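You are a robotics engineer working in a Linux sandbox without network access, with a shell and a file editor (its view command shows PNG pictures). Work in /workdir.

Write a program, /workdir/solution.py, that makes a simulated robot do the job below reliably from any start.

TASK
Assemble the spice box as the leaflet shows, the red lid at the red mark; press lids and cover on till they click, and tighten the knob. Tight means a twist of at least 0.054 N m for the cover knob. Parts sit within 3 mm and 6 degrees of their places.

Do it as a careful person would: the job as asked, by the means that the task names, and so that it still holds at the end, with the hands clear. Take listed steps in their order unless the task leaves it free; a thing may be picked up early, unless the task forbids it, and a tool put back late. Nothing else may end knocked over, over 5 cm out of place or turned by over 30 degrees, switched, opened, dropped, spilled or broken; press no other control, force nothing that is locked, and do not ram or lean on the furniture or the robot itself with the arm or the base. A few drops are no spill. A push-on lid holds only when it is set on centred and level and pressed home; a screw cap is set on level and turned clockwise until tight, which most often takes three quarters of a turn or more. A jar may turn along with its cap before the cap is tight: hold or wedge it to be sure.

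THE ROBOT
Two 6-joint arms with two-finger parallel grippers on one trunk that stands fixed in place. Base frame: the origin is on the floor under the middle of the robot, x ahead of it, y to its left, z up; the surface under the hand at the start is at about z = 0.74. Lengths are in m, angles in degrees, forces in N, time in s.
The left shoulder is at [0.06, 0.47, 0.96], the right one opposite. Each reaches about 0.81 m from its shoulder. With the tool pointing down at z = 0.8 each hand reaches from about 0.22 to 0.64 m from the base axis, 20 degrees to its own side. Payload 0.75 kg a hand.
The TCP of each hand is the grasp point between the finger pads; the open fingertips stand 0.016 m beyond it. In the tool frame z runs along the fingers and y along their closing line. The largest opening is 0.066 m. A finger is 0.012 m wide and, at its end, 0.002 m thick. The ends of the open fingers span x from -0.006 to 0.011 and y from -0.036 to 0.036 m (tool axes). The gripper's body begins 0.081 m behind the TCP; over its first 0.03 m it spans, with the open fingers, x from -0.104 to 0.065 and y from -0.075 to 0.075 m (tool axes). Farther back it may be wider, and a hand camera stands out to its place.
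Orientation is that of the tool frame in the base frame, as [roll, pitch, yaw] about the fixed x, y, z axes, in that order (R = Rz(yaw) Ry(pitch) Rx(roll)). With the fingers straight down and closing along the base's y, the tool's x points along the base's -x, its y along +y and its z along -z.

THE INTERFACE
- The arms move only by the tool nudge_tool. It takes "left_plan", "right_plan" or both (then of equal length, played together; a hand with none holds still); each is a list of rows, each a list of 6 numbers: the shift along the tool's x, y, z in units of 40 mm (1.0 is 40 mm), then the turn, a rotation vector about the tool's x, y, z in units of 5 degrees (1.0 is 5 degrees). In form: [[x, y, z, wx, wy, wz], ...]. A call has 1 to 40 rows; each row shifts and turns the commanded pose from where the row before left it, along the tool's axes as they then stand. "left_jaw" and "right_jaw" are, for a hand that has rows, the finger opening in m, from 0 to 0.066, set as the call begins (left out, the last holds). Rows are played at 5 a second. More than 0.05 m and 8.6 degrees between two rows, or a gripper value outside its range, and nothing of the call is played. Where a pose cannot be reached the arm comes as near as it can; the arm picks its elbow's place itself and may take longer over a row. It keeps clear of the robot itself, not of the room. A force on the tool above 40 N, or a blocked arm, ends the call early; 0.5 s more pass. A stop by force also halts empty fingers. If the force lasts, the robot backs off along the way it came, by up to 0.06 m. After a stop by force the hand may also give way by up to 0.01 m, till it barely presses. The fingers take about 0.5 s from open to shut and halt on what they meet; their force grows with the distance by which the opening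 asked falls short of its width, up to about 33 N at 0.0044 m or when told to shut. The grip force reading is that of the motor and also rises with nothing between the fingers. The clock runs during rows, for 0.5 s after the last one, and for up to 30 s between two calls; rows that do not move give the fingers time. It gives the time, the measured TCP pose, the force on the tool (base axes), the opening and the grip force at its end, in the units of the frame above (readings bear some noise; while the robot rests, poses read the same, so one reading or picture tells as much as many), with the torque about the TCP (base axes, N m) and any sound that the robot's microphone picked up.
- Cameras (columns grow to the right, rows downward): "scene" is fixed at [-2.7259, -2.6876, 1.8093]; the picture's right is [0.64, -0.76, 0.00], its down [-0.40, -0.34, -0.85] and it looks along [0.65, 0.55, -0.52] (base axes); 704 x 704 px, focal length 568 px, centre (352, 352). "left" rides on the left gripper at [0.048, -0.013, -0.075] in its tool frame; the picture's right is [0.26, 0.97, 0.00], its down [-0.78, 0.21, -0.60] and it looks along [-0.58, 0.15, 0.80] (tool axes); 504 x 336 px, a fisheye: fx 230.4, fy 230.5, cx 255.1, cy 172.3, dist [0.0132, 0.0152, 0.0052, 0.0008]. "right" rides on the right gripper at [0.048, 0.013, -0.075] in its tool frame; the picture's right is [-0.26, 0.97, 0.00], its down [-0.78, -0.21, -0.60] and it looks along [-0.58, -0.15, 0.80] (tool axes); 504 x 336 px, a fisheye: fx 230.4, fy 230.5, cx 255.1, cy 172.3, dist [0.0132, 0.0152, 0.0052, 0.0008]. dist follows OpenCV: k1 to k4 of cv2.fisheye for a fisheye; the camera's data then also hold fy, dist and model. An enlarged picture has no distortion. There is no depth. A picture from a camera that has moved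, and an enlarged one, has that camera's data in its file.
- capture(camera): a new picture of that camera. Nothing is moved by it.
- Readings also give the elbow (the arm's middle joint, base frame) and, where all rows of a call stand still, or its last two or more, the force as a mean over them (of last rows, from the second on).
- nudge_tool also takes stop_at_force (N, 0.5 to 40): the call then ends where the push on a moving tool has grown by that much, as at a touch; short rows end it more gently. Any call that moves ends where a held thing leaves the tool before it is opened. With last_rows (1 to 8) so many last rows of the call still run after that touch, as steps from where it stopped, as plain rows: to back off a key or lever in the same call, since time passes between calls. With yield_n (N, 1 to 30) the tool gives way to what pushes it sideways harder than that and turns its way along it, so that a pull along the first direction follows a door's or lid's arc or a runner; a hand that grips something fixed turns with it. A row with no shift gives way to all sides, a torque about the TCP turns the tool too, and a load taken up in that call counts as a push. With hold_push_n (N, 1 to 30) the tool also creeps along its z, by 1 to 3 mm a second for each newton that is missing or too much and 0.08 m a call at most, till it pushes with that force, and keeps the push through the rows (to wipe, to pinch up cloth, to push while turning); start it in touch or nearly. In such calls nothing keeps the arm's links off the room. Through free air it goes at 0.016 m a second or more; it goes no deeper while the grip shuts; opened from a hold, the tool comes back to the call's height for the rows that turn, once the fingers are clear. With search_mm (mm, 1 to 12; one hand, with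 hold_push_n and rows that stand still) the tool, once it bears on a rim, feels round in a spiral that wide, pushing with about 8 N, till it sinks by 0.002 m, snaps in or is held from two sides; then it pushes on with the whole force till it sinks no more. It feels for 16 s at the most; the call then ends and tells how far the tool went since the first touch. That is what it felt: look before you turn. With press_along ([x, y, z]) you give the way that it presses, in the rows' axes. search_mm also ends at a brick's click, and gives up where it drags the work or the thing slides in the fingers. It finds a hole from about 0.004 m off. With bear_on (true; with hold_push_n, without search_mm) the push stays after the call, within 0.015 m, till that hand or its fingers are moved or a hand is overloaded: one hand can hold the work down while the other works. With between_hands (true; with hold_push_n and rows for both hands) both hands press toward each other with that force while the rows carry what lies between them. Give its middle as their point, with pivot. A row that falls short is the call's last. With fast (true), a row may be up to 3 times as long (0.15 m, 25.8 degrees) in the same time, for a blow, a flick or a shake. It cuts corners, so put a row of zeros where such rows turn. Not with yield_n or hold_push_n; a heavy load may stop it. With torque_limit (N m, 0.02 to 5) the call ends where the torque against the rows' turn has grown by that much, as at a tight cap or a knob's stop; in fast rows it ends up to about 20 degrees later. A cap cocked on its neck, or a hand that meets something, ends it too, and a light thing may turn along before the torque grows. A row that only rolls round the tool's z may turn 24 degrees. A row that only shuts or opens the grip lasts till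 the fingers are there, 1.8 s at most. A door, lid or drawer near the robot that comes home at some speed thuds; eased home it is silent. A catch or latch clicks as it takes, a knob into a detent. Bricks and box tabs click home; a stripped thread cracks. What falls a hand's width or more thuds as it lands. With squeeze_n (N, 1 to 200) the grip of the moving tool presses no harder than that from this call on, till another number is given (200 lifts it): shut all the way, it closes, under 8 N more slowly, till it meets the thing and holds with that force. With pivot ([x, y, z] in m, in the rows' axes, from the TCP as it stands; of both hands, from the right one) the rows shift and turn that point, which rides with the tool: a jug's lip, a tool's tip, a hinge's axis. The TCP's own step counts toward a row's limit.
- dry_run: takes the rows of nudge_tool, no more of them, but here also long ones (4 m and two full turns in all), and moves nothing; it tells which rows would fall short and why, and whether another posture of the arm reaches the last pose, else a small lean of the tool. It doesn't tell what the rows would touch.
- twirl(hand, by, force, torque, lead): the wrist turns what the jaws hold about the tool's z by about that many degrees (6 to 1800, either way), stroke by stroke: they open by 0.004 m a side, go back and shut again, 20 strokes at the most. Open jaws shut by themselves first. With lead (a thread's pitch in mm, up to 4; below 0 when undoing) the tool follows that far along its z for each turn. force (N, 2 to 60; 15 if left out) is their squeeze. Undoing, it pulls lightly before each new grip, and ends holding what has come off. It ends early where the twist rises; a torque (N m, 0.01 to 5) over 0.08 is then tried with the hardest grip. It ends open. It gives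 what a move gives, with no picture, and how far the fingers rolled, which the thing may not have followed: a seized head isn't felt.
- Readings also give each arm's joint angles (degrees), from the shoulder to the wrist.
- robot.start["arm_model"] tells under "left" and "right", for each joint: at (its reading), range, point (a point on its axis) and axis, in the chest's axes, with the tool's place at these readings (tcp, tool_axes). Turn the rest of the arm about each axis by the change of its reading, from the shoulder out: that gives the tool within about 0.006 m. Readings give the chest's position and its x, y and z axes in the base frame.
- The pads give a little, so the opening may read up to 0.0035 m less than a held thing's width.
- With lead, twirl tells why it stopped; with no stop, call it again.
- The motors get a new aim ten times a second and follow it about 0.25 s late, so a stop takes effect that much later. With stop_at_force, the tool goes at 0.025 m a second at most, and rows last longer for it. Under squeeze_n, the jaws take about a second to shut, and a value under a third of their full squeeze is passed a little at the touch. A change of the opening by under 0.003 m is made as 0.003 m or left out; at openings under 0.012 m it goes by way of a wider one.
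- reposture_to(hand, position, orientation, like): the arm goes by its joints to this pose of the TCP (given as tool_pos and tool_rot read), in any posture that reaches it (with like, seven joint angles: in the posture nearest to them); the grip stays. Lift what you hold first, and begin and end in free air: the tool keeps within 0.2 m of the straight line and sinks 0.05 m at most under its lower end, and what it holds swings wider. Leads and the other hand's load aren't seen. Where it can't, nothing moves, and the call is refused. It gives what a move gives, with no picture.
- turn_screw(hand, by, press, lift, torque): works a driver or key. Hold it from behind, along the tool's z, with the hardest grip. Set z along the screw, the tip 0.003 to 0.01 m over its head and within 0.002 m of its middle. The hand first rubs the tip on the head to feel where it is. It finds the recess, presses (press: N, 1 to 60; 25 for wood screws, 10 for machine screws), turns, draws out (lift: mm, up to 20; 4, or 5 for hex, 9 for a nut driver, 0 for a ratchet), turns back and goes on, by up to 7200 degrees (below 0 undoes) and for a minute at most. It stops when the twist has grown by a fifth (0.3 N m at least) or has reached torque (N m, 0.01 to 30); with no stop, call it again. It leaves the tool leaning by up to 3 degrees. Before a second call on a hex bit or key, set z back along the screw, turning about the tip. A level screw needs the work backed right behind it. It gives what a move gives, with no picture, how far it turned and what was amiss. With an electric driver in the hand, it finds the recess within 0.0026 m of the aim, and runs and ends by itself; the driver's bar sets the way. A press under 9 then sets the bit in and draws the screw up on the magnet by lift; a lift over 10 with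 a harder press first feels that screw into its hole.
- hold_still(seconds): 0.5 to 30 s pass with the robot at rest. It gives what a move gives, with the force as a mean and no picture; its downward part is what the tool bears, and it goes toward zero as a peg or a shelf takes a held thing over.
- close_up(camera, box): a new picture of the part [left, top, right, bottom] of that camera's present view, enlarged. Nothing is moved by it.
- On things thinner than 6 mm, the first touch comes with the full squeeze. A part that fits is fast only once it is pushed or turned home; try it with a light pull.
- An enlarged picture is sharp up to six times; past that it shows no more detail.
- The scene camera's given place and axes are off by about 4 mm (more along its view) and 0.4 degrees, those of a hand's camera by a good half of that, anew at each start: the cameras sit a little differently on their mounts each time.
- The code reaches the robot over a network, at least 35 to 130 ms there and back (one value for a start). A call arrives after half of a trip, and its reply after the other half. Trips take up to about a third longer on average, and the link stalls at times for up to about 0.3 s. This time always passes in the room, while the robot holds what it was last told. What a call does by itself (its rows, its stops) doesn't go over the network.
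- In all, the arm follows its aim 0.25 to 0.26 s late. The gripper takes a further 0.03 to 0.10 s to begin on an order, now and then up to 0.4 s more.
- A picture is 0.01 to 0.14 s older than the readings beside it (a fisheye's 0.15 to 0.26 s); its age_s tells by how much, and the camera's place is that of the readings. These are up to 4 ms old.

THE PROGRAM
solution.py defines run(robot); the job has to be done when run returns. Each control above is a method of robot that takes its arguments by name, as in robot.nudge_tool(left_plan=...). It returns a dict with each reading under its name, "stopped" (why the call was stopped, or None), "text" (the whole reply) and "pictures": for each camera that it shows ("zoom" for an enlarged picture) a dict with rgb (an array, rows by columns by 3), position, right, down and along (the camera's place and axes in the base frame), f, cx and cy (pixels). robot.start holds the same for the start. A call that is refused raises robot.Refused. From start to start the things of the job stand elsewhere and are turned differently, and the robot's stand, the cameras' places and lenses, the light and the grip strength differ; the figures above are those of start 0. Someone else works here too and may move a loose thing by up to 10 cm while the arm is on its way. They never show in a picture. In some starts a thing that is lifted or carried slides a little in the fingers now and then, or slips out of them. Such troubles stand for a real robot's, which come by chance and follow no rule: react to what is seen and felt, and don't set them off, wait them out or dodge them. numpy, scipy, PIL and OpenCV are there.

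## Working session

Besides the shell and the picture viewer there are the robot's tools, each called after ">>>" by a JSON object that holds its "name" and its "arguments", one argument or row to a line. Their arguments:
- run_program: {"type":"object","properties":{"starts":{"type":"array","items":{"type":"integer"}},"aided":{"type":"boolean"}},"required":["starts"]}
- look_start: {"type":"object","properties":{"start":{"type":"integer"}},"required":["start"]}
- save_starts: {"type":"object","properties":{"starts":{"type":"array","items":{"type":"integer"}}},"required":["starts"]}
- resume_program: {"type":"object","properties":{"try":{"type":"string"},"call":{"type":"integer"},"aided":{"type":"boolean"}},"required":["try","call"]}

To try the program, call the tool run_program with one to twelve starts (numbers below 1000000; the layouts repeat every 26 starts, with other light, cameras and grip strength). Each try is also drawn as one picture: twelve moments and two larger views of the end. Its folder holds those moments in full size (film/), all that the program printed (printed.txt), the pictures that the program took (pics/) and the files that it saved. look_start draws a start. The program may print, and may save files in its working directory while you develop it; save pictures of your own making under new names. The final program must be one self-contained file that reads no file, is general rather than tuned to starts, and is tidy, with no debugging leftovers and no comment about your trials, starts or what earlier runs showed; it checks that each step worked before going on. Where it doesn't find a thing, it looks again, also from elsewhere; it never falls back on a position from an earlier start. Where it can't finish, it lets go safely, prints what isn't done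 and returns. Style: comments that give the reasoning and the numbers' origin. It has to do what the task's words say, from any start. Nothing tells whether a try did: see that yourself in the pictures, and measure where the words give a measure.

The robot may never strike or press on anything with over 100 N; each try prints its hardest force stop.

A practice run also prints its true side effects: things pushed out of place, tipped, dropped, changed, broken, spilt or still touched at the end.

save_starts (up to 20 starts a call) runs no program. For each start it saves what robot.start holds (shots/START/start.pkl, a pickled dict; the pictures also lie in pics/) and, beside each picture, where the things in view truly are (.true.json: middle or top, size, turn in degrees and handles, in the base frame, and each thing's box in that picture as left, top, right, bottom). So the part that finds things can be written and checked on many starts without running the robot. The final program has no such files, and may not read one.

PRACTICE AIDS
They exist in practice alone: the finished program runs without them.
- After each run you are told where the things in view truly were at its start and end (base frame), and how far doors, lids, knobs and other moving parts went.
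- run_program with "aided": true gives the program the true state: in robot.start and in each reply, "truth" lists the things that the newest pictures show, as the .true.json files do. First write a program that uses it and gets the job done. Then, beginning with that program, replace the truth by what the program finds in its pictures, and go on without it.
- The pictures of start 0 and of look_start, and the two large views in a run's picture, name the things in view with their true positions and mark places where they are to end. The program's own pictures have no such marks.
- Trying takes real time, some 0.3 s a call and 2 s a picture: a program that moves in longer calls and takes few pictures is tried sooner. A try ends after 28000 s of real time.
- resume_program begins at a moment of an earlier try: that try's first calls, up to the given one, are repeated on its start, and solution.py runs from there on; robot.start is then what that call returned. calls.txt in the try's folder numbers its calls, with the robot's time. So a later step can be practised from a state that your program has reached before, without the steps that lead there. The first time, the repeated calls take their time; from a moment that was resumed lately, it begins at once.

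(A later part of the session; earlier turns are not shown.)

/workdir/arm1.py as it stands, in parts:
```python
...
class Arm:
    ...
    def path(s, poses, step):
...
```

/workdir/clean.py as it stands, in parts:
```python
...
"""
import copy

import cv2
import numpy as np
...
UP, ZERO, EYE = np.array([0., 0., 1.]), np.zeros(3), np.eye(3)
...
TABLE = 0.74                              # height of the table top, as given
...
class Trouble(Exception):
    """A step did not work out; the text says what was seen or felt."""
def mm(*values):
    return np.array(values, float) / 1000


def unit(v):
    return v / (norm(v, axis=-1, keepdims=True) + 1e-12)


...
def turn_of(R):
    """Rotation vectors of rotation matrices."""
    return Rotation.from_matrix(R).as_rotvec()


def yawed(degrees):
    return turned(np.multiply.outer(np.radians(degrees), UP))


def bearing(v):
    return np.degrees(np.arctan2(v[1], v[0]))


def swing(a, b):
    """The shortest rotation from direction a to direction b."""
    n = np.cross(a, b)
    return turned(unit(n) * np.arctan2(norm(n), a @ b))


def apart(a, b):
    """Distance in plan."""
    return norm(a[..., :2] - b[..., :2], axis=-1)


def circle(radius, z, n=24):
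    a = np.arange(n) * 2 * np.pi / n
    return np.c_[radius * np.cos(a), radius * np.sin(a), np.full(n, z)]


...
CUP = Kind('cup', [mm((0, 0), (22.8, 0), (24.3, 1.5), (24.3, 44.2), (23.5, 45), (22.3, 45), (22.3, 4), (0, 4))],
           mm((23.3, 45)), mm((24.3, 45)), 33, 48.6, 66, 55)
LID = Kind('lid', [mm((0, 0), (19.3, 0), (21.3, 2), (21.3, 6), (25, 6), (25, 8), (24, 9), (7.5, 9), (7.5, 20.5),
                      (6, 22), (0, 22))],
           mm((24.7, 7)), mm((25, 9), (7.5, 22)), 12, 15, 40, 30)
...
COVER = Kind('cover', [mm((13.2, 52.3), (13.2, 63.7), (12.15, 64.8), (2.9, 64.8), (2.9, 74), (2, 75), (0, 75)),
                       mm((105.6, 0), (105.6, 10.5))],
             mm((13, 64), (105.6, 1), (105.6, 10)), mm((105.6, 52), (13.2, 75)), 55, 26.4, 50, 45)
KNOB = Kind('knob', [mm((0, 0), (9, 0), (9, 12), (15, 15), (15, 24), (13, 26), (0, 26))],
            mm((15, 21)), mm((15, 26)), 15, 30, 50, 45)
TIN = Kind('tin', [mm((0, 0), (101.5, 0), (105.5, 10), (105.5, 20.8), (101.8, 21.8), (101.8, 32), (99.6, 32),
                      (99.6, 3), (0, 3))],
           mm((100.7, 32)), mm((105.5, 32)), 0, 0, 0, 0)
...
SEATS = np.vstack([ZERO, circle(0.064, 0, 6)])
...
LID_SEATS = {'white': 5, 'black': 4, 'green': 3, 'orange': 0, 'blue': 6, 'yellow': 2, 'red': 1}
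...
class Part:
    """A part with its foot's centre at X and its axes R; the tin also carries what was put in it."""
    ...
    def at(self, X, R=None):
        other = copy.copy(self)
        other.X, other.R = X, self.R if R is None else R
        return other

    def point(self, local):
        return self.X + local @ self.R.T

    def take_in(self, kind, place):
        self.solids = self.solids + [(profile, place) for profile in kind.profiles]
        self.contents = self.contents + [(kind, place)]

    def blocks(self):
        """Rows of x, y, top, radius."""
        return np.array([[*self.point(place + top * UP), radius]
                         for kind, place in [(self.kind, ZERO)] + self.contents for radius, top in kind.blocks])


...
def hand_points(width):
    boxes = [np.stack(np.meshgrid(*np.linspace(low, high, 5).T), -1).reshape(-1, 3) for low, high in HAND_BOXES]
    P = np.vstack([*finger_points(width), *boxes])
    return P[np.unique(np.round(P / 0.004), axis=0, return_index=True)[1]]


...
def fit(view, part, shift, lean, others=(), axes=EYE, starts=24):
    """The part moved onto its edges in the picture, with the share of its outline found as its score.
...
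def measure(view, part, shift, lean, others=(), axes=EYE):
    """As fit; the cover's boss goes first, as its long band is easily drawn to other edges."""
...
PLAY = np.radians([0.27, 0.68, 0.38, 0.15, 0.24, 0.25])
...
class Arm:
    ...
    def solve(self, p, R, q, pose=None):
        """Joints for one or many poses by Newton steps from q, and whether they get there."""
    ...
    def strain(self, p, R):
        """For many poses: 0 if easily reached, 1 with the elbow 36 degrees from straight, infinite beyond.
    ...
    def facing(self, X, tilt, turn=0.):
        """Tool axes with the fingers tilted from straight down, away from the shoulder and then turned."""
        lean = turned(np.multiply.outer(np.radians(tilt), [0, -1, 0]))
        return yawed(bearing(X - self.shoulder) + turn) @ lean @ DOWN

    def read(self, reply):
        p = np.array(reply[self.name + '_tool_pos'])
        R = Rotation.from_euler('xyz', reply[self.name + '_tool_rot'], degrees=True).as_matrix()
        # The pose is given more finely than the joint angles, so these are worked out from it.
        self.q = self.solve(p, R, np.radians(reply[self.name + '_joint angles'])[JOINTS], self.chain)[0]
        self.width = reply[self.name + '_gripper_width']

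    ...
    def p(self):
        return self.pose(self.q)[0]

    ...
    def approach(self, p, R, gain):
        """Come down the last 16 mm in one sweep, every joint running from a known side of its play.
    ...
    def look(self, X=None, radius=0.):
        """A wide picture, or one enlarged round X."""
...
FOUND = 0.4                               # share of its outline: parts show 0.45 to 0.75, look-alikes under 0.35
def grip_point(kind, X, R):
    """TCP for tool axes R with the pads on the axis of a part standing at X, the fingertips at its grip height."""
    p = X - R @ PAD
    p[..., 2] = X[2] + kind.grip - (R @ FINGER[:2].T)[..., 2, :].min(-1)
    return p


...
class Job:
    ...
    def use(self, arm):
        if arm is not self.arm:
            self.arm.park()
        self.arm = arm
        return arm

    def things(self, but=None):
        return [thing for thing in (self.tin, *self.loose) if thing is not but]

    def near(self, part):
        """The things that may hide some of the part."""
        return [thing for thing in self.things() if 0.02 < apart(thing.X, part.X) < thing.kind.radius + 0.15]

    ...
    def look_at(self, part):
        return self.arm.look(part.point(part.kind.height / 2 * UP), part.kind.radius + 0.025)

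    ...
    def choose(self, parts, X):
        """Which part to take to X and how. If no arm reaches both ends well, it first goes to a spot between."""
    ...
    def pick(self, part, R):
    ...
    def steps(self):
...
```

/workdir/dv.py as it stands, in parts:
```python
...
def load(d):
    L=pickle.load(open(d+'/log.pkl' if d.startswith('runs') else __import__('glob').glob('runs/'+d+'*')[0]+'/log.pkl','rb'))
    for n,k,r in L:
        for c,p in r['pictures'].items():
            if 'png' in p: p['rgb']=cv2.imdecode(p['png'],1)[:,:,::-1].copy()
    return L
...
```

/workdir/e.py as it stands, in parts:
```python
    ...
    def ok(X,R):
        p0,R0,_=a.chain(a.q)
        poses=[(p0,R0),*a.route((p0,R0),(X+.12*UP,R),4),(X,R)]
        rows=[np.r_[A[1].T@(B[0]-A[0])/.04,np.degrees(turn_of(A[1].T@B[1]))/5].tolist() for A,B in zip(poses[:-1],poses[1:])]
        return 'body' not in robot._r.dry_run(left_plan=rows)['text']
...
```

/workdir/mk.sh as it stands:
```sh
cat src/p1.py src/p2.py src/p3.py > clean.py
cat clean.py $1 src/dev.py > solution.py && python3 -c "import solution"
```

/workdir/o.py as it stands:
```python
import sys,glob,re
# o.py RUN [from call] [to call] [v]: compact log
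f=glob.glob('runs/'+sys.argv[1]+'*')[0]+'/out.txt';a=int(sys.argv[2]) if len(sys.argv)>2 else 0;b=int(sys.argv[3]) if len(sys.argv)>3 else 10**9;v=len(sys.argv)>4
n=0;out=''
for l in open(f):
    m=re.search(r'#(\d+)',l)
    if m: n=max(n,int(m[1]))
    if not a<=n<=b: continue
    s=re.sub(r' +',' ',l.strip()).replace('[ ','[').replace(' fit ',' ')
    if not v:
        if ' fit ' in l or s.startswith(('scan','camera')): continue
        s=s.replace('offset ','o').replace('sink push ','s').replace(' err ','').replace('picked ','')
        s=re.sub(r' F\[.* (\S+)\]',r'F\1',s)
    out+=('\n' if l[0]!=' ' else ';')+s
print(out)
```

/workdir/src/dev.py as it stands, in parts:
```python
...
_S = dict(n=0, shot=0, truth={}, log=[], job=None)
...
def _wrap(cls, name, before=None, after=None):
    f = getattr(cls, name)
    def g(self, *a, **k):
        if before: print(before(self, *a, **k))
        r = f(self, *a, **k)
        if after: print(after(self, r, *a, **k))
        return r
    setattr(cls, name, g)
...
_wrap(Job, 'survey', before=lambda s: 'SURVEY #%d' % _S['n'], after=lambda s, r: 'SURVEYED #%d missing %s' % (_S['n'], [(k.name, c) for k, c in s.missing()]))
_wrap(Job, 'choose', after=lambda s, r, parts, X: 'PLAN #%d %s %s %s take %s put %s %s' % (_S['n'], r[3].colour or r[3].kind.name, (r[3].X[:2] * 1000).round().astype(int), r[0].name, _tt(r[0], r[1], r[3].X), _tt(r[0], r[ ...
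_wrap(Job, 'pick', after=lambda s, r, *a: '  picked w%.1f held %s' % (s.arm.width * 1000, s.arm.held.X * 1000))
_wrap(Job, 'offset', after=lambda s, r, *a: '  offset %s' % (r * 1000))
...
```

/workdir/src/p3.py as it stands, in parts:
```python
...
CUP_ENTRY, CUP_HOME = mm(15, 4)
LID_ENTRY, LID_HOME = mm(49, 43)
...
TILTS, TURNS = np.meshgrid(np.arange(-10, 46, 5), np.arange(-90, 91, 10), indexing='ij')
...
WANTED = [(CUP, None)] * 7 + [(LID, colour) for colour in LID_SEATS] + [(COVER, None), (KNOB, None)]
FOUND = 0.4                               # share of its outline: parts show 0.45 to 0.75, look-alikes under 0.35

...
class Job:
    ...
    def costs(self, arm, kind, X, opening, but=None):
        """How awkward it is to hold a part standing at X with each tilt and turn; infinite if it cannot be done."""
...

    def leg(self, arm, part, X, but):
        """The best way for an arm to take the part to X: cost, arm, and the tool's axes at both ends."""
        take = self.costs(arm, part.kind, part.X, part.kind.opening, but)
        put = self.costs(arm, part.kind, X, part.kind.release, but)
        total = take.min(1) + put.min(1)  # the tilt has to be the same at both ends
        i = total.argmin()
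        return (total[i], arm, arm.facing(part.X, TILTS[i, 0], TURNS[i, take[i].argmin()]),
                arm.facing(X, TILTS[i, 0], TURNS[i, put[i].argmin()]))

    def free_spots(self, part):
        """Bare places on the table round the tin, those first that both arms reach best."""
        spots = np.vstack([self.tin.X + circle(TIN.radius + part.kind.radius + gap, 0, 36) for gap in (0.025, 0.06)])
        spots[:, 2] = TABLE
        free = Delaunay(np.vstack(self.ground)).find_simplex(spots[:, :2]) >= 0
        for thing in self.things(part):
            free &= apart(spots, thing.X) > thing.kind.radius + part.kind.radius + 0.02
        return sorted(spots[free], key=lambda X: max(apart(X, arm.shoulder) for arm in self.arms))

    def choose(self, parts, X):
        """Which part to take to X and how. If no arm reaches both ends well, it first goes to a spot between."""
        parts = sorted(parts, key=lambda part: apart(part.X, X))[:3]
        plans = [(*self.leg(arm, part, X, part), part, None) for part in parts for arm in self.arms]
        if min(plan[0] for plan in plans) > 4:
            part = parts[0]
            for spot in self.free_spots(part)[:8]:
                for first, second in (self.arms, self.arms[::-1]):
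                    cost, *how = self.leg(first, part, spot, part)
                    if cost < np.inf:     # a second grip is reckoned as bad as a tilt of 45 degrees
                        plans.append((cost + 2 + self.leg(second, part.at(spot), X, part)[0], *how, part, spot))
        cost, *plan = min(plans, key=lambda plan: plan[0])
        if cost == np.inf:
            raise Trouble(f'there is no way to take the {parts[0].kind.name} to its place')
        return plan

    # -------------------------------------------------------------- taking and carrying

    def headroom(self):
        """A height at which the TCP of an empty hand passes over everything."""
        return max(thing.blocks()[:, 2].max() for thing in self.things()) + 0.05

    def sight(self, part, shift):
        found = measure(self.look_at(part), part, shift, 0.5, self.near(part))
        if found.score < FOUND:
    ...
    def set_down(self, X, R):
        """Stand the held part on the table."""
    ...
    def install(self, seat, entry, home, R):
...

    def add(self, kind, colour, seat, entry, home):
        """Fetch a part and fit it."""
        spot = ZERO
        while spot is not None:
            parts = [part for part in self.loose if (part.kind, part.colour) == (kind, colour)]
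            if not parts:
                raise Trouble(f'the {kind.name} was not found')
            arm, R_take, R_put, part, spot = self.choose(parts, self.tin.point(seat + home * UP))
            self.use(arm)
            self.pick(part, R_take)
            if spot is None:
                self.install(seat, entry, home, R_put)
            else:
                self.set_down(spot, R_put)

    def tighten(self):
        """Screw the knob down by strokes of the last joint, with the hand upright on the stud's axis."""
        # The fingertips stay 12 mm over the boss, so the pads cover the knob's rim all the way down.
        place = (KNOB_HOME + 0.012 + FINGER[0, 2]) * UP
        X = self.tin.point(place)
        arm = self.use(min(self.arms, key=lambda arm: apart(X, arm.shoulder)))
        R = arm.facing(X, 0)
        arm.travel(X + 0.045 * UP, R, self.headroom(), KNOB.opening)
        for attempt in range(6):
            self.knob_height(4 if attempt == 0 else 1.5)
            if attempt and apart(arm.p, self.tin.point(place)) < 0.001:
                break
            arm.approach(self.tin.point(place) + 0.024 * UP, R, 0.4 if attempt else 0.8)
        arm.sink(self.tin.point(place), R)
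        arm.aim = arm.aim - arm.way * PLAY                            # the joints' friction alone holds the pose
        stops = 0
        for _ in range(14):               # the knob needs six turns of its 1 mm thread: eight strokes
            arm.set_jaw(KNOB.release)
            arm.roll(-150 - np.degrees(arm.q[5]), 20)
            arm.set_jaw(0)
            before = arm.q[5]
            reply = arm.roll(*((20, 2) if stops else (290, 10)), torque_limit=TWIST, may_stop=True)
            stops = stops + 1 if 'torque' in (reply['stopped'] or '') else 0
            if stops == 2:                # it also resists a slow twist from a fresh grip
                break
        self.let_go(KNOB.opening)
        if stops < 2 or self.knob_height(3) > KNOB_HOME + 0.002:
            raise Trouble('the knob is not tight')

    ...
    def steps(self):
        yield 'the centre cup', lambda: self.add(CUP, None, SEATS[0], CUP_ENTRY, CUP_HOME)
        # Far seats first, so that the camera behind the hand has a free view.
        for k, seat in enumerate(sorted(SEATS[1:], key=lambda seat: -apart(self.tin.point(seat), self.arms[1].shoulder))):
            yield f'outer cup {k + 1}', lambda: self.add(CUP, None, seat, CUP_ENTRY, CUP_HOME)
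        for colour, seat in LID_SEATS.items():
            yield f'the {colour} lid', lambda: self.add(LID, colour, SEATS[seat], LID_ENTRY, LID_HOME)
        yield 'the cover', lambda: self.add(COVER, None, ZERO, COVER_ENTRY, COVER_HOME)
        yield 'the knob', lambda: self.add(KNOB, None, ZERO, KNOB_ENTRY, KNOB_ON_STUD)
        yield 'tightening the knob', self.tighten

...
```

```bash
cd /workdir; cat > ed.py <<'EOF'
def sub(f,*pairs):
    s=open('src/'+f+'.py').read()
    for a,b in zip(pairs[::2],pairs[1::2]):
        assert s.count(a)==1,(s.count(a),a)
        s=s.replace(a,b)
    open('src/'+f+'.py','w').write(s)
EOF
python3 - <<'EOF'
from ed import sub
sub('p1',"""HAND_BOXES = mm(((-35, -75, -150), (35, 75, -81)), ((-104, -30, -125), (-20, 30, -81)), ((30, -30, -105), (65, 30, -70)))
""","""HAND_BOXES = mm(((-35, -75, -150), (35, 75, -81)), ((-104, -30, -125), (-20, 30, -81)),
                ((40, -24, -90), (55, 24, -70)), ((50, -24, -92), (65, 24, -81)))
# The robot keeps its hands off its own stand: dry runs refuse them below z = 0.825 short of x = 0.19.
STAND = np.array([0.19 - 100, 0, 0.825, 100])
""",
"""    if part.kind is COVER:
        boss = part.at(part.X)
        boss.solids = part.solids[:1]
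        boss = fit(view, boss, shift, lean, others, axes)
        part, shift = part.at(boss.X, boss.R), np.minimum(shift, 0.4)
    return fit(view, part, shift, lean, others, axes)
""","""    if part.kind is not COVER:
        return fit(view, part, shift, lean, others, axes)
    boss = part.at(part.X)
    boss.solids = part.solids[:1]
    boss = fit(view, boss, shift, lean, others, axes)
    part = fit(view, part.at(boss.X, boss.R), np.minimum(shift, 0.4), lean, others, axes)
    part.score = (part.score + boss.score) / 2
    return part
""")
sub('p2',"""        self.way = np.ones(6)             # the side on which each joint's play lies after approach()
""","""        self.way = np.ones(6)             # the side on which each joint's play lies after approach()
        self.trim = np.zeros(6)           # the bias of slow approaches; fast moves run on and would spoil it
""",
"""np.array([q + self.droop(q) + self.bias + self.way * PLAY for q in path])""","""np.array([q + self.droop(q) + self.trim + self.way * PLAY for q in path])""",
"""        self.bias = self.bias + gain * (path[-1] - self.q)""","""        self.bias = self.trim = self.trim + gain * (path[-1] - self.q)""",
"aim = q + self.droop(q) + self.bias + self.way * PLAY - push","aim = q + self.droop(q) + self.trim + self.way * PLAY - push",
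"""        \"\"\"For many poses: 0 if easily reached, 1 with the elbow 36 degrees from straight, infinite beyond.""","""        \"\"\"For many poses: 0 if easily reached, 2 with the elbow 31 degrees from straight, infinite beyond.""",
"(elbow > 36)","(elbow > 31)")
sub('p3',"""        self.origin = None                # where the held part was taken from
""","""        self.origin = None                # where the held part was taken from, and with which tool axes
        self.tried = []                   # the arm and tool axes of this step's earlier tries
""",
"""        cost += np.maximum(arm.strain(p, R), arm.strain(p + 0.09 * UP, R))
""","""        cost += np.maximum(arm.strain(p, R), arm.strain(p + 0.09 * UP, R))
        for other, earlier in self.tried:  # what went wrong once is better done a little differently
            cost += (other is arm) * (norm(turn_of(R @ earlier.T), axis=1) < np.radians(12))
""",
"np.vstack([thing.blocks() for thing in self.things(but)]):","np.vstack([STAND, *(thing.blocks() for thing in self.things(but))]):",
"""            self.use(arm)
            self.pick(part, R_take)
""","""            self.use(arm)
            self.tried += [(arm, R_take), (arm, R_put)]
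            self.pick(part, R_take)
""",
"""        for name, step in self.steps():
""","""        for name, step in self.steps():
            self.tried = []
""",
"""                part = measure(self.look_at(part), part, 4, 0.5, self.near(part))
                if part.score > FOUND:
""","""                part = measure(self.look_at(part), part, (4, 4, 1.5), 0.5, self.near(part))
                if part.score > FOUND and abs(part.X[2] - TABLE) < 0.0045:
""",
"""        self.in_hand(arm.look(arm.p, kind.radius + 0.03), 3)

    def in_hand(self, view, doubt):
        \"\"\"Measure the held part. The fingers centre it and square it, but it may slide and swivel between them.\"\"\"
        arm, kind = self.arm, self.arm.held.kind
        R = swing(arm.held.R[:, 2], unit(arm.held.R[:, 2] * [1, 0, 1])) @ arm.held.R
        X = arm.held.point(kind.grip * UP) * [1, 0, 1] - kind.grip * R[:, 2]
        swivel = 0.1 if kind is KNOB else doubt                       # too little of the knob shows to tell its lean
        part = measure(view, arm.held.at(arm.p + arm.R @ X, arm.R @ R), (doubt, 0.25, doubt), (0.2, swivel, 0.2), axes=arm.R)
        arm.held = part.at(arm.R.T @ (part.X - arm.p), arm.R.T @ part.R)
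        return part
""","""        self.in_hand(arm.look(arm.p, kind.radius + 0.03), gain=-1)

    def in_hand(self, view, others=(), gain=0.06):
        \"\"\"Measure the held part. The fingers centre it and square it, but it may slide and swivel between them.

        Steel before steel misleads, so the pose known so far stands unless a new one scores more by gain.
        \"\"\"
        arm, kind, known = self.arm, self.arm.held.kind, self.arm.load()
        R = swing(arm.held.R[:, 2], unit(arm.held.R[:, 2] * [1, 0, 1])) @ arm.held.R
        X = arm.held.point(kind.grip * UP) * [1, 0, 1] - kind.grip * R[:, 2]
        swivel = 0.1 if kind is KNOB else 3                           # too little of the knob shows to tell its lean
        part = measure(view, known.at(arm.p + arm.R @ X, arm.R @ R), (3, 0.25, 3), (0.2, swivel, 0.2), others, arm.R)
        known.score = measure(view, known, 0.01, 0.01, others).score
        if part.score < known.score + gain:
            return known
        arm.held = part.at(arm.R.T @ (part.X - arm.p), arm.R.T @ part.R)
        return part
""",
"self.in_hand(arm.look(arm.p, part.kind.radius + 0.03), 2)","self.in_hand(arm.look(arm.p, part.kind.radius + 0.03))",
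"""        part = self.in_hand(view, 1)
        tin = fit(view, self.tin, doubt, (0.6, 0.6, doubt / 2), [part])
""","""        tin = fit(view, self.tin, doubt, (0.6, 0.6, doubt / 2), [self.arm.load()])
""",
"        return part.X - tin.point(place)","        return self.in_hand(view, [tin]).X - tin.point(place)",
"norm(miss[:2]) < 0.002:","norm(miss[:2]) < 0.003:")
sub('p2',"""    def droop(self, q):""","""    def load(self):
        \"\"\"The held part in the base frame.\"\"\"
        return self.held.at(self.p + self.R @ self.held.X, self.R @ self.held.R)

    def droop(self, q):""")
sub('dev',"_run = run\n","""_wrap(Arm, 'approach', after=lambda s, r, p, R, gain: '  app %s trim %s q %s way %s' % ((s.p - p) * 1000, (np.degrees(s.trim) * 100).round().astype(int), np.degrees(s.q).round().astype(int), s.way.astype(int)[1:3]))
_run = run
""")
EOF
sed -i "s/s.startswith(('scan','camera'))/s.startswith(('scan','camera','app '))/" o.py
sh mk.sh
cat > t26.py <<'EOF'
import pickle,time,numpy,sys;numpy.set_printoptions(precision=2,suppress=True)
from clean import *
import json,glob
def layout(n):
    T={}
    for f in glob.glob('shots/*/pics/*.true.json'):
        if int(f.split('/')[1])%26==n:
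            for o in json.load(open(f))['things']: T[(o['name'],tuple(o['centre']))]=o
    return T
def _tt(arm, R, X): return '%.0f/%.0f' % (np.degrees(np.arccos(-R[2, 2])), (bearing(-R[:, 0]) - bearing(X - arm.shoulder) + 180) % 360 - 180)
for n in map(int,sys.argv[1:]):
    class Rb:
        start=pickle.load(open('shots/%d/start.pkl'%n,'rb'))
    j=Job(Rb)
    if n==3: j.arms[0].errors=np.radians([-1.7,0,0,3.3,-2.3,2]);j.arms[1].errors=np.radians([.8,.2,.2,-1.4,-.7,-2.3])
    for (nm,c),o in layout(n).items():
        X=np.r_[c[:2],TABLE];k={'cup':CUP,'lid':LID,'tin':TIN,'cover':COVER,'knob':KNOB}.get(nm.split()[-1])
        if k is TIN: j.tin=Part(TIN,X,yawed(o['yaw']-90))
        elif k: j.loose.append(Part(k,X,colour=nm.split()[0] if k is LID else None))
    j.ground=[t.point(circle(t.kind.radius,0,12))[:,:2] for t in j.things()]
    out=[]
    def add(kind,colour,seat,entry,home):
        X=j.tin.point(seat+home*UP)
        while True:
            ps=[p for p in j.loose if (p.kind,p.colour)==(kind,colour)]
            if not ps: out.append('-');break
            try: arm,R1,R2,part,spot=j.choose(ps,X)
            except Trouble: out.append('NOWAY %s'%colour);j.loose.remove(ps[0]);break
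            out.append('%s %s%s>%s%s'%((colour or kind.name)[:3],arm.name[0].upper(),_tt(arm,R1,part.X),_tt(arm,R2,X if spot is None else spot).split('/')[1],'' if spot is None else ' RELAY%s'%spot[:2]))
            if spot is None: j.loose.remove(part);break
            part.X=spot
        j.tin.take_in(kind,seat+home*UP)
    j.add=add;j.tighten=lambda:0
    for nm,s in j.steps(): s()
    print(n,j.tin.X[:2],', '.join(out))
EOF
(python3 t26.py 0 1 2 3 4 5 6 > v/p1.txt &  python3 t26.py 7 8 9 10 11 12 > v/p2.txt; wait); cat v/p1.txt v/p2.txt
```

```text
0 [0.41 0.01] cup L10/0>0, cup L20/0>0, cup L15/0>10, cup L10/0>-10, cup L10/0>-20, cup Lnan/30>10, cup L5/50>-10, whi L10/0>0, bla R35/30>0, gre R10/0>0, ora R10/0>0, blu L25/0>0, yel L15/0>0, red R25/0>0, cov R15/0>0, -
1 [0.39 0.  ] cup L10/0>0, cup L20/-30>0, cup L15/0>10, cup L15/0>-20, cup L10/0>-20, cup L10/0>10, cup L20/0>0, whi L10/0>0, bla L30/0>0, gre R10/0>0, ora R15/0>0, blu L20/0>0, yel L15/0>0, red R20/0>0, cov R10/0>0, kno R10/0>0
2 [ 0.45 -0.04] cup L20/0>0, cup R30/0>20, cup L35/-20>20, cup L30/-30>20, cup L15/0>-20, cup L15/0>10, cup L10/0>-10, whi L15/0>0, bla R45/10>-20, gre R10/0>0, ora R10/0>0, blu L45/0>-30, yel L35/0>0, red R25/0>0, cov R10/0>0, kno R15/0>0
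3 [ 0.46 -0.04] cup L25/0>0, cup R40/0>20, cup L35/-30>10, cup L30/-20>0, cup L20/0>-20, cup L15/0>0, cup L10/0>-10, whi L20/0>0, NOWAY black, gre R25/0>0, ora R10/0>0, blu L40/0>-20, yel L30/0>0, red R30/0>0, cov R15/0>0, -
4 [0.41 0.07] cup L10/0>0, cup L10/0>0, cup L10/0>10, cup L15/0>50, cup L10/0>-30, cup L10/0>0, cup L10/-20>-20, whi L15/0>0, bla L35/0>-20, gre R15/0>0, ora R25/0>0, blu L30/0>-30, yel L10/0>0, red R45/0>-20, cov R25/-20>0, kno R40/0>0
5 [0.43 0.05] cup L10/0>0, cup L20/0>0, cup L15/0>10, cup L10/0>-10, cup L15/0>-20, cup L10/0>10, cup L20/0>-10, whi L10/0>0, bla L35/0>0, gre R20/0>0, ora R20/0>0, blu L15/0>0, yel L10/0>0, red R35/0>-10, cov R25/-20>0, -
6 [ 0.4  -0.09] cup R20/0>0, cup R25/0>20, cup L35/-30>20, cup L35/-30>-20, cup L20/-30>-10, cup L15/-20>10, cup L30/0>0, whi L20/0>0, bla R20/0>0, gre R10/0>0, ora R10/0>0, blu R30/0>-20, yel L35/-20>0, red R10/0>0, cov R10/0>0, -
7 [0.39 0.01] cup L10/0>0, cup L20/0>0, cup L15/0>10, cup L10/0>20, cup L10/0>-30, cup L10/0>0, cup L25/0>-10, whi L10/0>0, bla L35/0>0, gre R10/0>0, ora R10/0>0, blu L20/0>0, yel L10/0>0, red R20/0>0, cov R10/0>0, kno R25/0>0
8 [0.42 0.06] cup L10/0>0, cup L15/0>0, cup L10/0>10, cup L5/0>0, cup L10/0>-30, cup L10/0>0, cup L10/0>-10, whi L30/0>-20, bla L30/0>0, gre R15/0>0, ora R25/0>0, blu L20/0>0, yel L10/0>0, red R35/0>0, cov R25/-20>0, kno R25/0>0
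9 [ 0.45 -0.04] cup L20/0>0, cup L40/0>0, cup L35/30>20, cup L30/-30>20, cup L15/0>-20, cup L15/0>10, cup L20/0>-10, whi L20/0>0, bla R40/10>-20, gre R10/0>0, ora R10/0>0, blu L35/0>-20, yel L30/-20>0, red R25/0>0, cov R10/0>0, -
10 [ 0.44 -0.04] cup R20/0>0, cup L40/30>0, cup L35/-30>20, cup L30/-30>0, cup L15/0>-20, cup L15/0>10, cup L15/-20>-10, whi L15/0>0, bla R35/-10>0, gre R30/0>0, ora R15/0>0, blu L40/0>-30, yel L30/0>0, red R30/0>-10, cov R10/0>0, kno R10/0>0
11 [0.41 0.02] cup L10/0>0, cup L20/0>0, cup L15/0>10, cup L10/0>-10, cup L10/0>-20, cup L10/0>10, cup L10/-20>-10, whi L15/0>0, bla L30/30>0, gre R10/0>0, ora R30/0>0, blu L25/0>0, yel L15/0>0, red R30/0>0, cov R15/0>0, kno R20/0>0
12 [ 0.45 -0.05] cup R15/0>0, cup R35/0>20, cup L35/-30>20, cup L30/-20>0, cup L20/-30>-20, cup L15/-20>10, cup L30/0>0, whi L20/0>0, bla R35/-20>0, gre R10/0>0, ora R15/0>0, blu L30/0>0, yel L35/-10>0, red R30/0>-20, cov R10/0>0, -/workdir/t26.py:10: RuntimeWarning: invalid value encountered in arccos
  def _tt(arm, R, X): return '%.0f/%.0f' % (np.degrees(np.arccos(-R[2, 2])), (bearing(-R[:, 0]) - bearing(X - arm.shoulder) + 180) % 360 - 180)
```

```bash
cd /workdir; cat > t28.py <<'EOF'
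import sys;sys.argv=['x']
exec(open('t26.py').read())
np.set_printoptions(linewidth=200)
n=3
class Rb: start=pickle.load(open('shots/%d/start.pkl'%n,'rb'))
j=Job(Rb)
j.arms[0].errors=np.radians([-1.7,0,0,3.3,-2.3,2]);j.arms[1].errors=np.radians([.8,.2,.2,-1.4,-.7,-2.3])
for (nm,c),o in layout(n).items():
    X=np.r_[c[:2],TABLE];k={'cup':CUP,'lid':LID,'tin':TIN,'cover':COVER,'knob':KNOB}.get(nm.split()[-1])
    if k is TIN: j.tin=Part(TIN,X,yawed(o['yaw']-90))
    elif k and k is not CUP: j.loose.append(Part(k,X,colour=nm.split()[0] if k is LID else None))
part=[p for p in j.loose if p.colour=='black'][0];X=part.X
for full in (0,1):
  if full:
    for s in SEATS: j.tin.take_in(CUP,s+.004*UP)
  for a in j.arms[:1]:
    print(a.name,full,'turns',np.arange(-40,51,10))
    for tilt in range(30,56,3):
        turns=np.arange(-40,51,10.);R=a.facing(X,np.full(len(turns),tilt),turns);p=grip_point(LID,X,R)
        q=np.tile(np.radians([0,20,80,0,80,0.]),(len(p),1));q[:,0]=-np.radians(bearing((p-a.shoulder).T));q,ok=a.solve(p,R,q)
        P=p[:,None]+hand_points(.04)@R.swapaxes(1,2)
        gap=np.min([np.hypot(np.maximum(apart(P,b)-b[3],0),np.maximum(P[...,2]-b[2],0)).min(1) for t in j.things(part) for b in t.blocks()],0)
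        print(tilt,' '.join('%3.0f/%2.0f/%-2.0f'%(np.degrees(q[i,2]),np.degrees(q[i,4]),gap[i]*1000) if ok[i] else '    -    ' for i in range(len(p))))
EOF
python3 t28.py
```

```text
right 0 turns [-40 -30 -20 -10   0  10  20  30  40  50]
30     -         -         -         -         -         -         -         -         -         -    
33     -         -         -      34/47/2   35/46/1      -         -         -         -         -    
36     -         -      37/45/4   42/39/1   42/38/0   40/41/0   33/48/0      -         -         -    
39     -         -      43/39/2   47/33/1   48/32/0   46/35/0   40/42/0      -         -         -    
42     -      41/43/3   48/34/1   52/27/0   53/26/0   51/29/0   45/37/0      -         -         -    
45     -      45/40/0   53/29/0   56/22/0   57/20/0   55/24/0   49/33/0   39/44/0      -         -    
48     -      49/37/0   56/26/0   60/17/0   60/14/0   58/20/0   53/30/0   43/42/0      -         -    
51     -      52/35/0   60/24/0   63/13/0   63/ 9/0   61/17/0   56/28/0   46/40/0      -         -    
54     -      55/34/0   62/23/0   66/12/0      -      64/16/0   58/27/0   49/39/0      -         -    
right 1 turns [-40 -30 -20 -10   0  10  20  30  40  50]
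30     -         -         -         -         -         -         -         -         -         -    
33     -         -         -      34/47/1   35/46/0      -         -         -         -         -    
36     -         -      37/45/1   42/39/0   42/38/0   40/41/0   33/48/0      -         -         -    
39     -         -      43/39/0   47/33/0   48/32/0   46/35/0   40/42/0      -         -         -    
42     -      41/43/0   48/34/0   52/27/0   53/26/0   51/29/0   45/37/0      -         -         -    
45     -      45/40/0   53/29/0   56/22/0   57/20/0   55/24/0   49/33/0   39/44/0      -         -    
48     -      49/37/0   56/26/0   60/17/0   60/14/0   58/20/0   53/30/0   43/42/0      -         -    
51     -      52/35/0   60/24/0   63/13/0   63/ 9/0   61/17/0   56/28/0   46/40/0      -         -    
54     -      55/34/0   62/23/0   66/12/0      -      64/16/0   58/27/0   49/39/0      -         -    
```

```bash
cd /workdir; python3 - <<'EOF'
from ed import sub
sub('p1',"mm((100.7, 32)), mm((105.5, 32)), 0","mm((100.7, 32)), mm((105.5, 21), (101.8, 32)), 0","12, 15, 40, 30)","13, 15, 30, 30)")
EOF
sh mk.sh; sed -i 's/hand_points(.04)/hand_points(.03)/; s/range(30,56,3)/range(31,44,2)/' t28.py; python3 t28.py
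```

```text
right 0 turns [-40 -30 -20 -10   0  10  20  30  40  50]
31     -         -         -         -         -         -         -         -         -         -    
33     -         -         -      34/47/6   35/46/6   32/48/5      -         -         -         -    
35     -         -      35/47/8   39/42/5   40/41/4   38/43/4      -         -         -         -    
37     -         -      39/43/7   44/37/4   44/36/3   42/39/3   36/46/3      -         -         -    
39     -         -      43/39/6   47/33/2   48/32/2   46/35/2   40/42/2      -         -         -    
41     -      39/45/6   47/35/5   51/29/1   51/28/0   49/31/0   43/39/1      -         -         -    
43     -      42/42/4   50/32/3   54/26/1   54/24/0   52/28/0   46/36/1   36/47/4      -         -    
right 1 turns [-40 -30 -20 -10   0  10  20  30  40  50]
31     -         -         -         -         -         -         -         -         -         -    
33     -         -         -      34/47/2   35/46/0   32/48/0      -         -         -         -    
35     -         -      35/47/3   39/42/1   40/41/0   38/43/0      -         -         -         -    
37     -         -      39/43/1   44/37/0   44/36/0   42/39/0   36/46/3      -         -         -    
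39     -         -      43/39/0   47/33/0   48/32/0   46/35/0   40/42/2      -         -         -    
41     -      39/45/0   47/35/0   51/29/0   51/28/0   49/31/0   43/39/1      -         -         -    
43     -      42/42/0   50/32/0   54/26/0   54/24/0   52/28/0   46/36/1   36/47/4      -         -    
```

```bash
cd /workdir; python3 - <<'EOF'
from ed import sub
s=open('src/p3.py').read()
a=s.index("    def choose(self, parts, X):");b=s.index("    # -------------------------------------------------------------- taking and carrying")
s=s[:a]+'''    def direct(self, part, X):
        return min((self.leg(arm, part, X) for arm in self.arms), key=lambda move: move.cost)

    def relay(self, part, X):
        """The best move to a free spot from which the part can be taken on to X, costed for both."""
        moves = [Move(np.inf, None, part, None, None, None)]
        for spot in self.free_spots(part)[::2][:6]:
            move = self.direct(part, spot)
            if move.cost < np.inf:
                onward = min(self.leg(arm, part, X, spot).cost for arm in self.arms)
                moves.append(move._replace(cost=move.cost + onward + 1, spot=spot))
        return min(moves, key=lambda move: move.cost)

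    def choose(self, parts, X):
        """Which part to take to X and how. If no arm reaches both ends well, it first goes to a spot between."""
        parts = sorted(parts, key=lambda part: apart(part.X, X))[:3]
        move = min((self.direct(part, X) for part in parts), key=lambda move: move.cost)
        if move.cost > AWKWARD:
            move = min(move, self.relay(move.part, X), key=lambda move: move.cost)
        if move.cost == np.inf:
            raise Trouble(f'there is no way to take the {move.part.kind.name} to its place')
        return move

'''+s[b:]
a=s.index("    def leg(self, arm, part, X, but):");b=s.index("    def free_spots")
s=s[:a]+'''    def leg(self, arm, part, X, start=None):
        """The best way for an arm to take the part to X, from where it stands or from another start."""
        start = part.X if start is None else start
        take = self.costs(arm, part.kind, start, part.kind.opening, part)
        put = self.costs(arm, part.kind, X, part.kind.release, part)
        total = take.min(1) + put.min(1)  # the tilt has to be the same at both ends
        i = total.argmin()
        return Move(total[i], arm, part, arm.facing(start, TILTS[i, 0], TURNS[i, take[i].argmin()]),
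                    arm.facing(X, TILTS[i, 0], TURNS[i, put[i].argmin()]), None)

'''+s[b:]
a=s.index("    def add(self, kind");b=s.index("    def tighten")
s=s[:a]+'''    def fetch(self, move):
        self.use(move.arm)
        self.tried += [(move.arm, move.take), (move.arm, move.put)]
        self.pick(move.part, move.take)
        if move.spot is not None:
            self.set_down(move.spot, move.put)

    def add(self, kind, colour, seat, entry, home):
        """Fetch a part and fit it."""
        for _ in range(3):
            parts = [part for part in self.loose if (part.kind, part.colour) == (kind, colour)]
            if not parts:
                raise Trouble(f'the {kind.name} was not found')
            move = self.choose(parts, self.tin.point(seat + home * UP))
            self.fetch(move)
            if move.spot is None:
                return self.install(seat, entry, home, move.put)
        raise Trouble(f'the {kind.name} did not get to its place')

    def bring_out_lids(self):
        """A lid close behind the tin is reached across it. That is easier before the cups stand in the way."""
        empty, full = self.tin, self.tin.at(self.tin.X)
        for seat in SEATS:
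            full.take_in(CUP, seat + CUP_HOME * UP)
        for lid in [part for part in self.loose if part.kind is LID]:
            X = full.point(SEATS[LID_SEATS[lid.colour]] + LID_HOME * UP)
            self.tin = full
            later = self.direct(lid, X).cost
            self.tin = empty
            if later > AWKWARD and (move := self.relay(lid, X)).cost < later:
                self.fetch(move)

'''+s[b:]
open('src/p3.py','w').write(s)
sub('p3',"""FOUND = 0.4 ""","""AWKWARD = 5                               # the cost of a move at which a second grip is worth thinking of
# A way to move a part: the tool's axes to take it and to put it, and the spot on the table if it goes to one.
Move = namedtuple('Move', 'cost arm part take put spot')
FOUND = 0.4 ""","""        yield 'the centre cup',""","""        yield 'bringing out the lids', self.bring_out_lids
        yield 'the centre cup',""")
sub('p1',"import copy\n","import copy\nfrom collections import namedtuple\n")
s=open('src/dev.py').read()
a=s.index("_wrap(Job, 'choose'");b=s.index("_wrap(Job, 'pick'")
s=s[:a]+"""_wrap(Job, 'fetch', before=lambda s, m: 'PLAN #%d %s %s %s c%.1f %s %s' % (_S['n'], m.part.colour or m.part.kind.name, (m.part.X[:2] * 1000).round().astype(int), m.arm.name, m.cost, _tt(m.arm, m.take, m.part.X), '' if m.spot is None else 'RELAY %s' % (m.spot * 1000)))
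"""+s[b:]
s=s.replace("np.arccos(-R[2, 2])","np.arcsin(R[2, 0]) * -1")
open('src/dev.py','w').write(s)
s=open('t26.py').read()
a=s.index("    def add(");b=s.index("    for nm,s in")
s=s[:a]+"""    def fetch(m):
        global cur
        out.append('%s %s%s c%.1f%s'%((m.part.colour or m.part.kind.name)[:3],m.arm.name[0].upper(),_tt(m.arm,m.take,m.part.X),m.cost,'' if m.spot is None else ' RELAY%s'%m.spot[:2]))
        if m.spot is None: j.loose.remove(m.part);cur=m.part.kind
        else: m.part.X=m.spot
    j.fetch=fetch;j.install=lambda seat,entry,home,R:j.tin.take_in(cur,seat+home*UP);j.tighten=lambda:0
    for nm,s in j.steps():
        try: s()
        except Trouble as e: out.append(str(e)[-12:])
    print(n,j.tin.X[:2],', '.join(o for o in out if ' c' not in o or float(o.split(' c')[1].split()[0])>3))
"""
s=s.replace("np.arccos(-R[2, 2])","-np.arcsin(R[2, 0])")
open('t26.py','w').write(s)
EOF
sh mk.sh; (python3 t26.py 0 1 2 3 4 5 6 > v/p1.txt &  python3 t26.py 7 8 9 10 11 12 > v/p2.txt; wait); cat v/p1.txt v/p2.txt
```

```text
0 [0.41 0.01] as not found
1 [0.39 0.  ] 
2 [ 0.45 -0.04] 
3 [ 0.46 -0.04] cup L35/-30 c3.6, bla R45/30 c4.5, as not found
4 [0.41 0.07] 
5 [0.43 0.05] as not found
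6 [ 0.4  -0.09] cup L35/-30 c3.5, cup L35/-30 c3.6, as not found
7 [0.39 0.01] 
8 [0.42 0.06] 
9 [ 0.45 -0.04] cup L35/30 c3.1, as not found
10 [ 0.44 -0.04] cup L35/-30 c3.1
11 [0.41 0.02] 
12 [ 0.45 -0.05] cup L35/-30 c3.4, as not found
```

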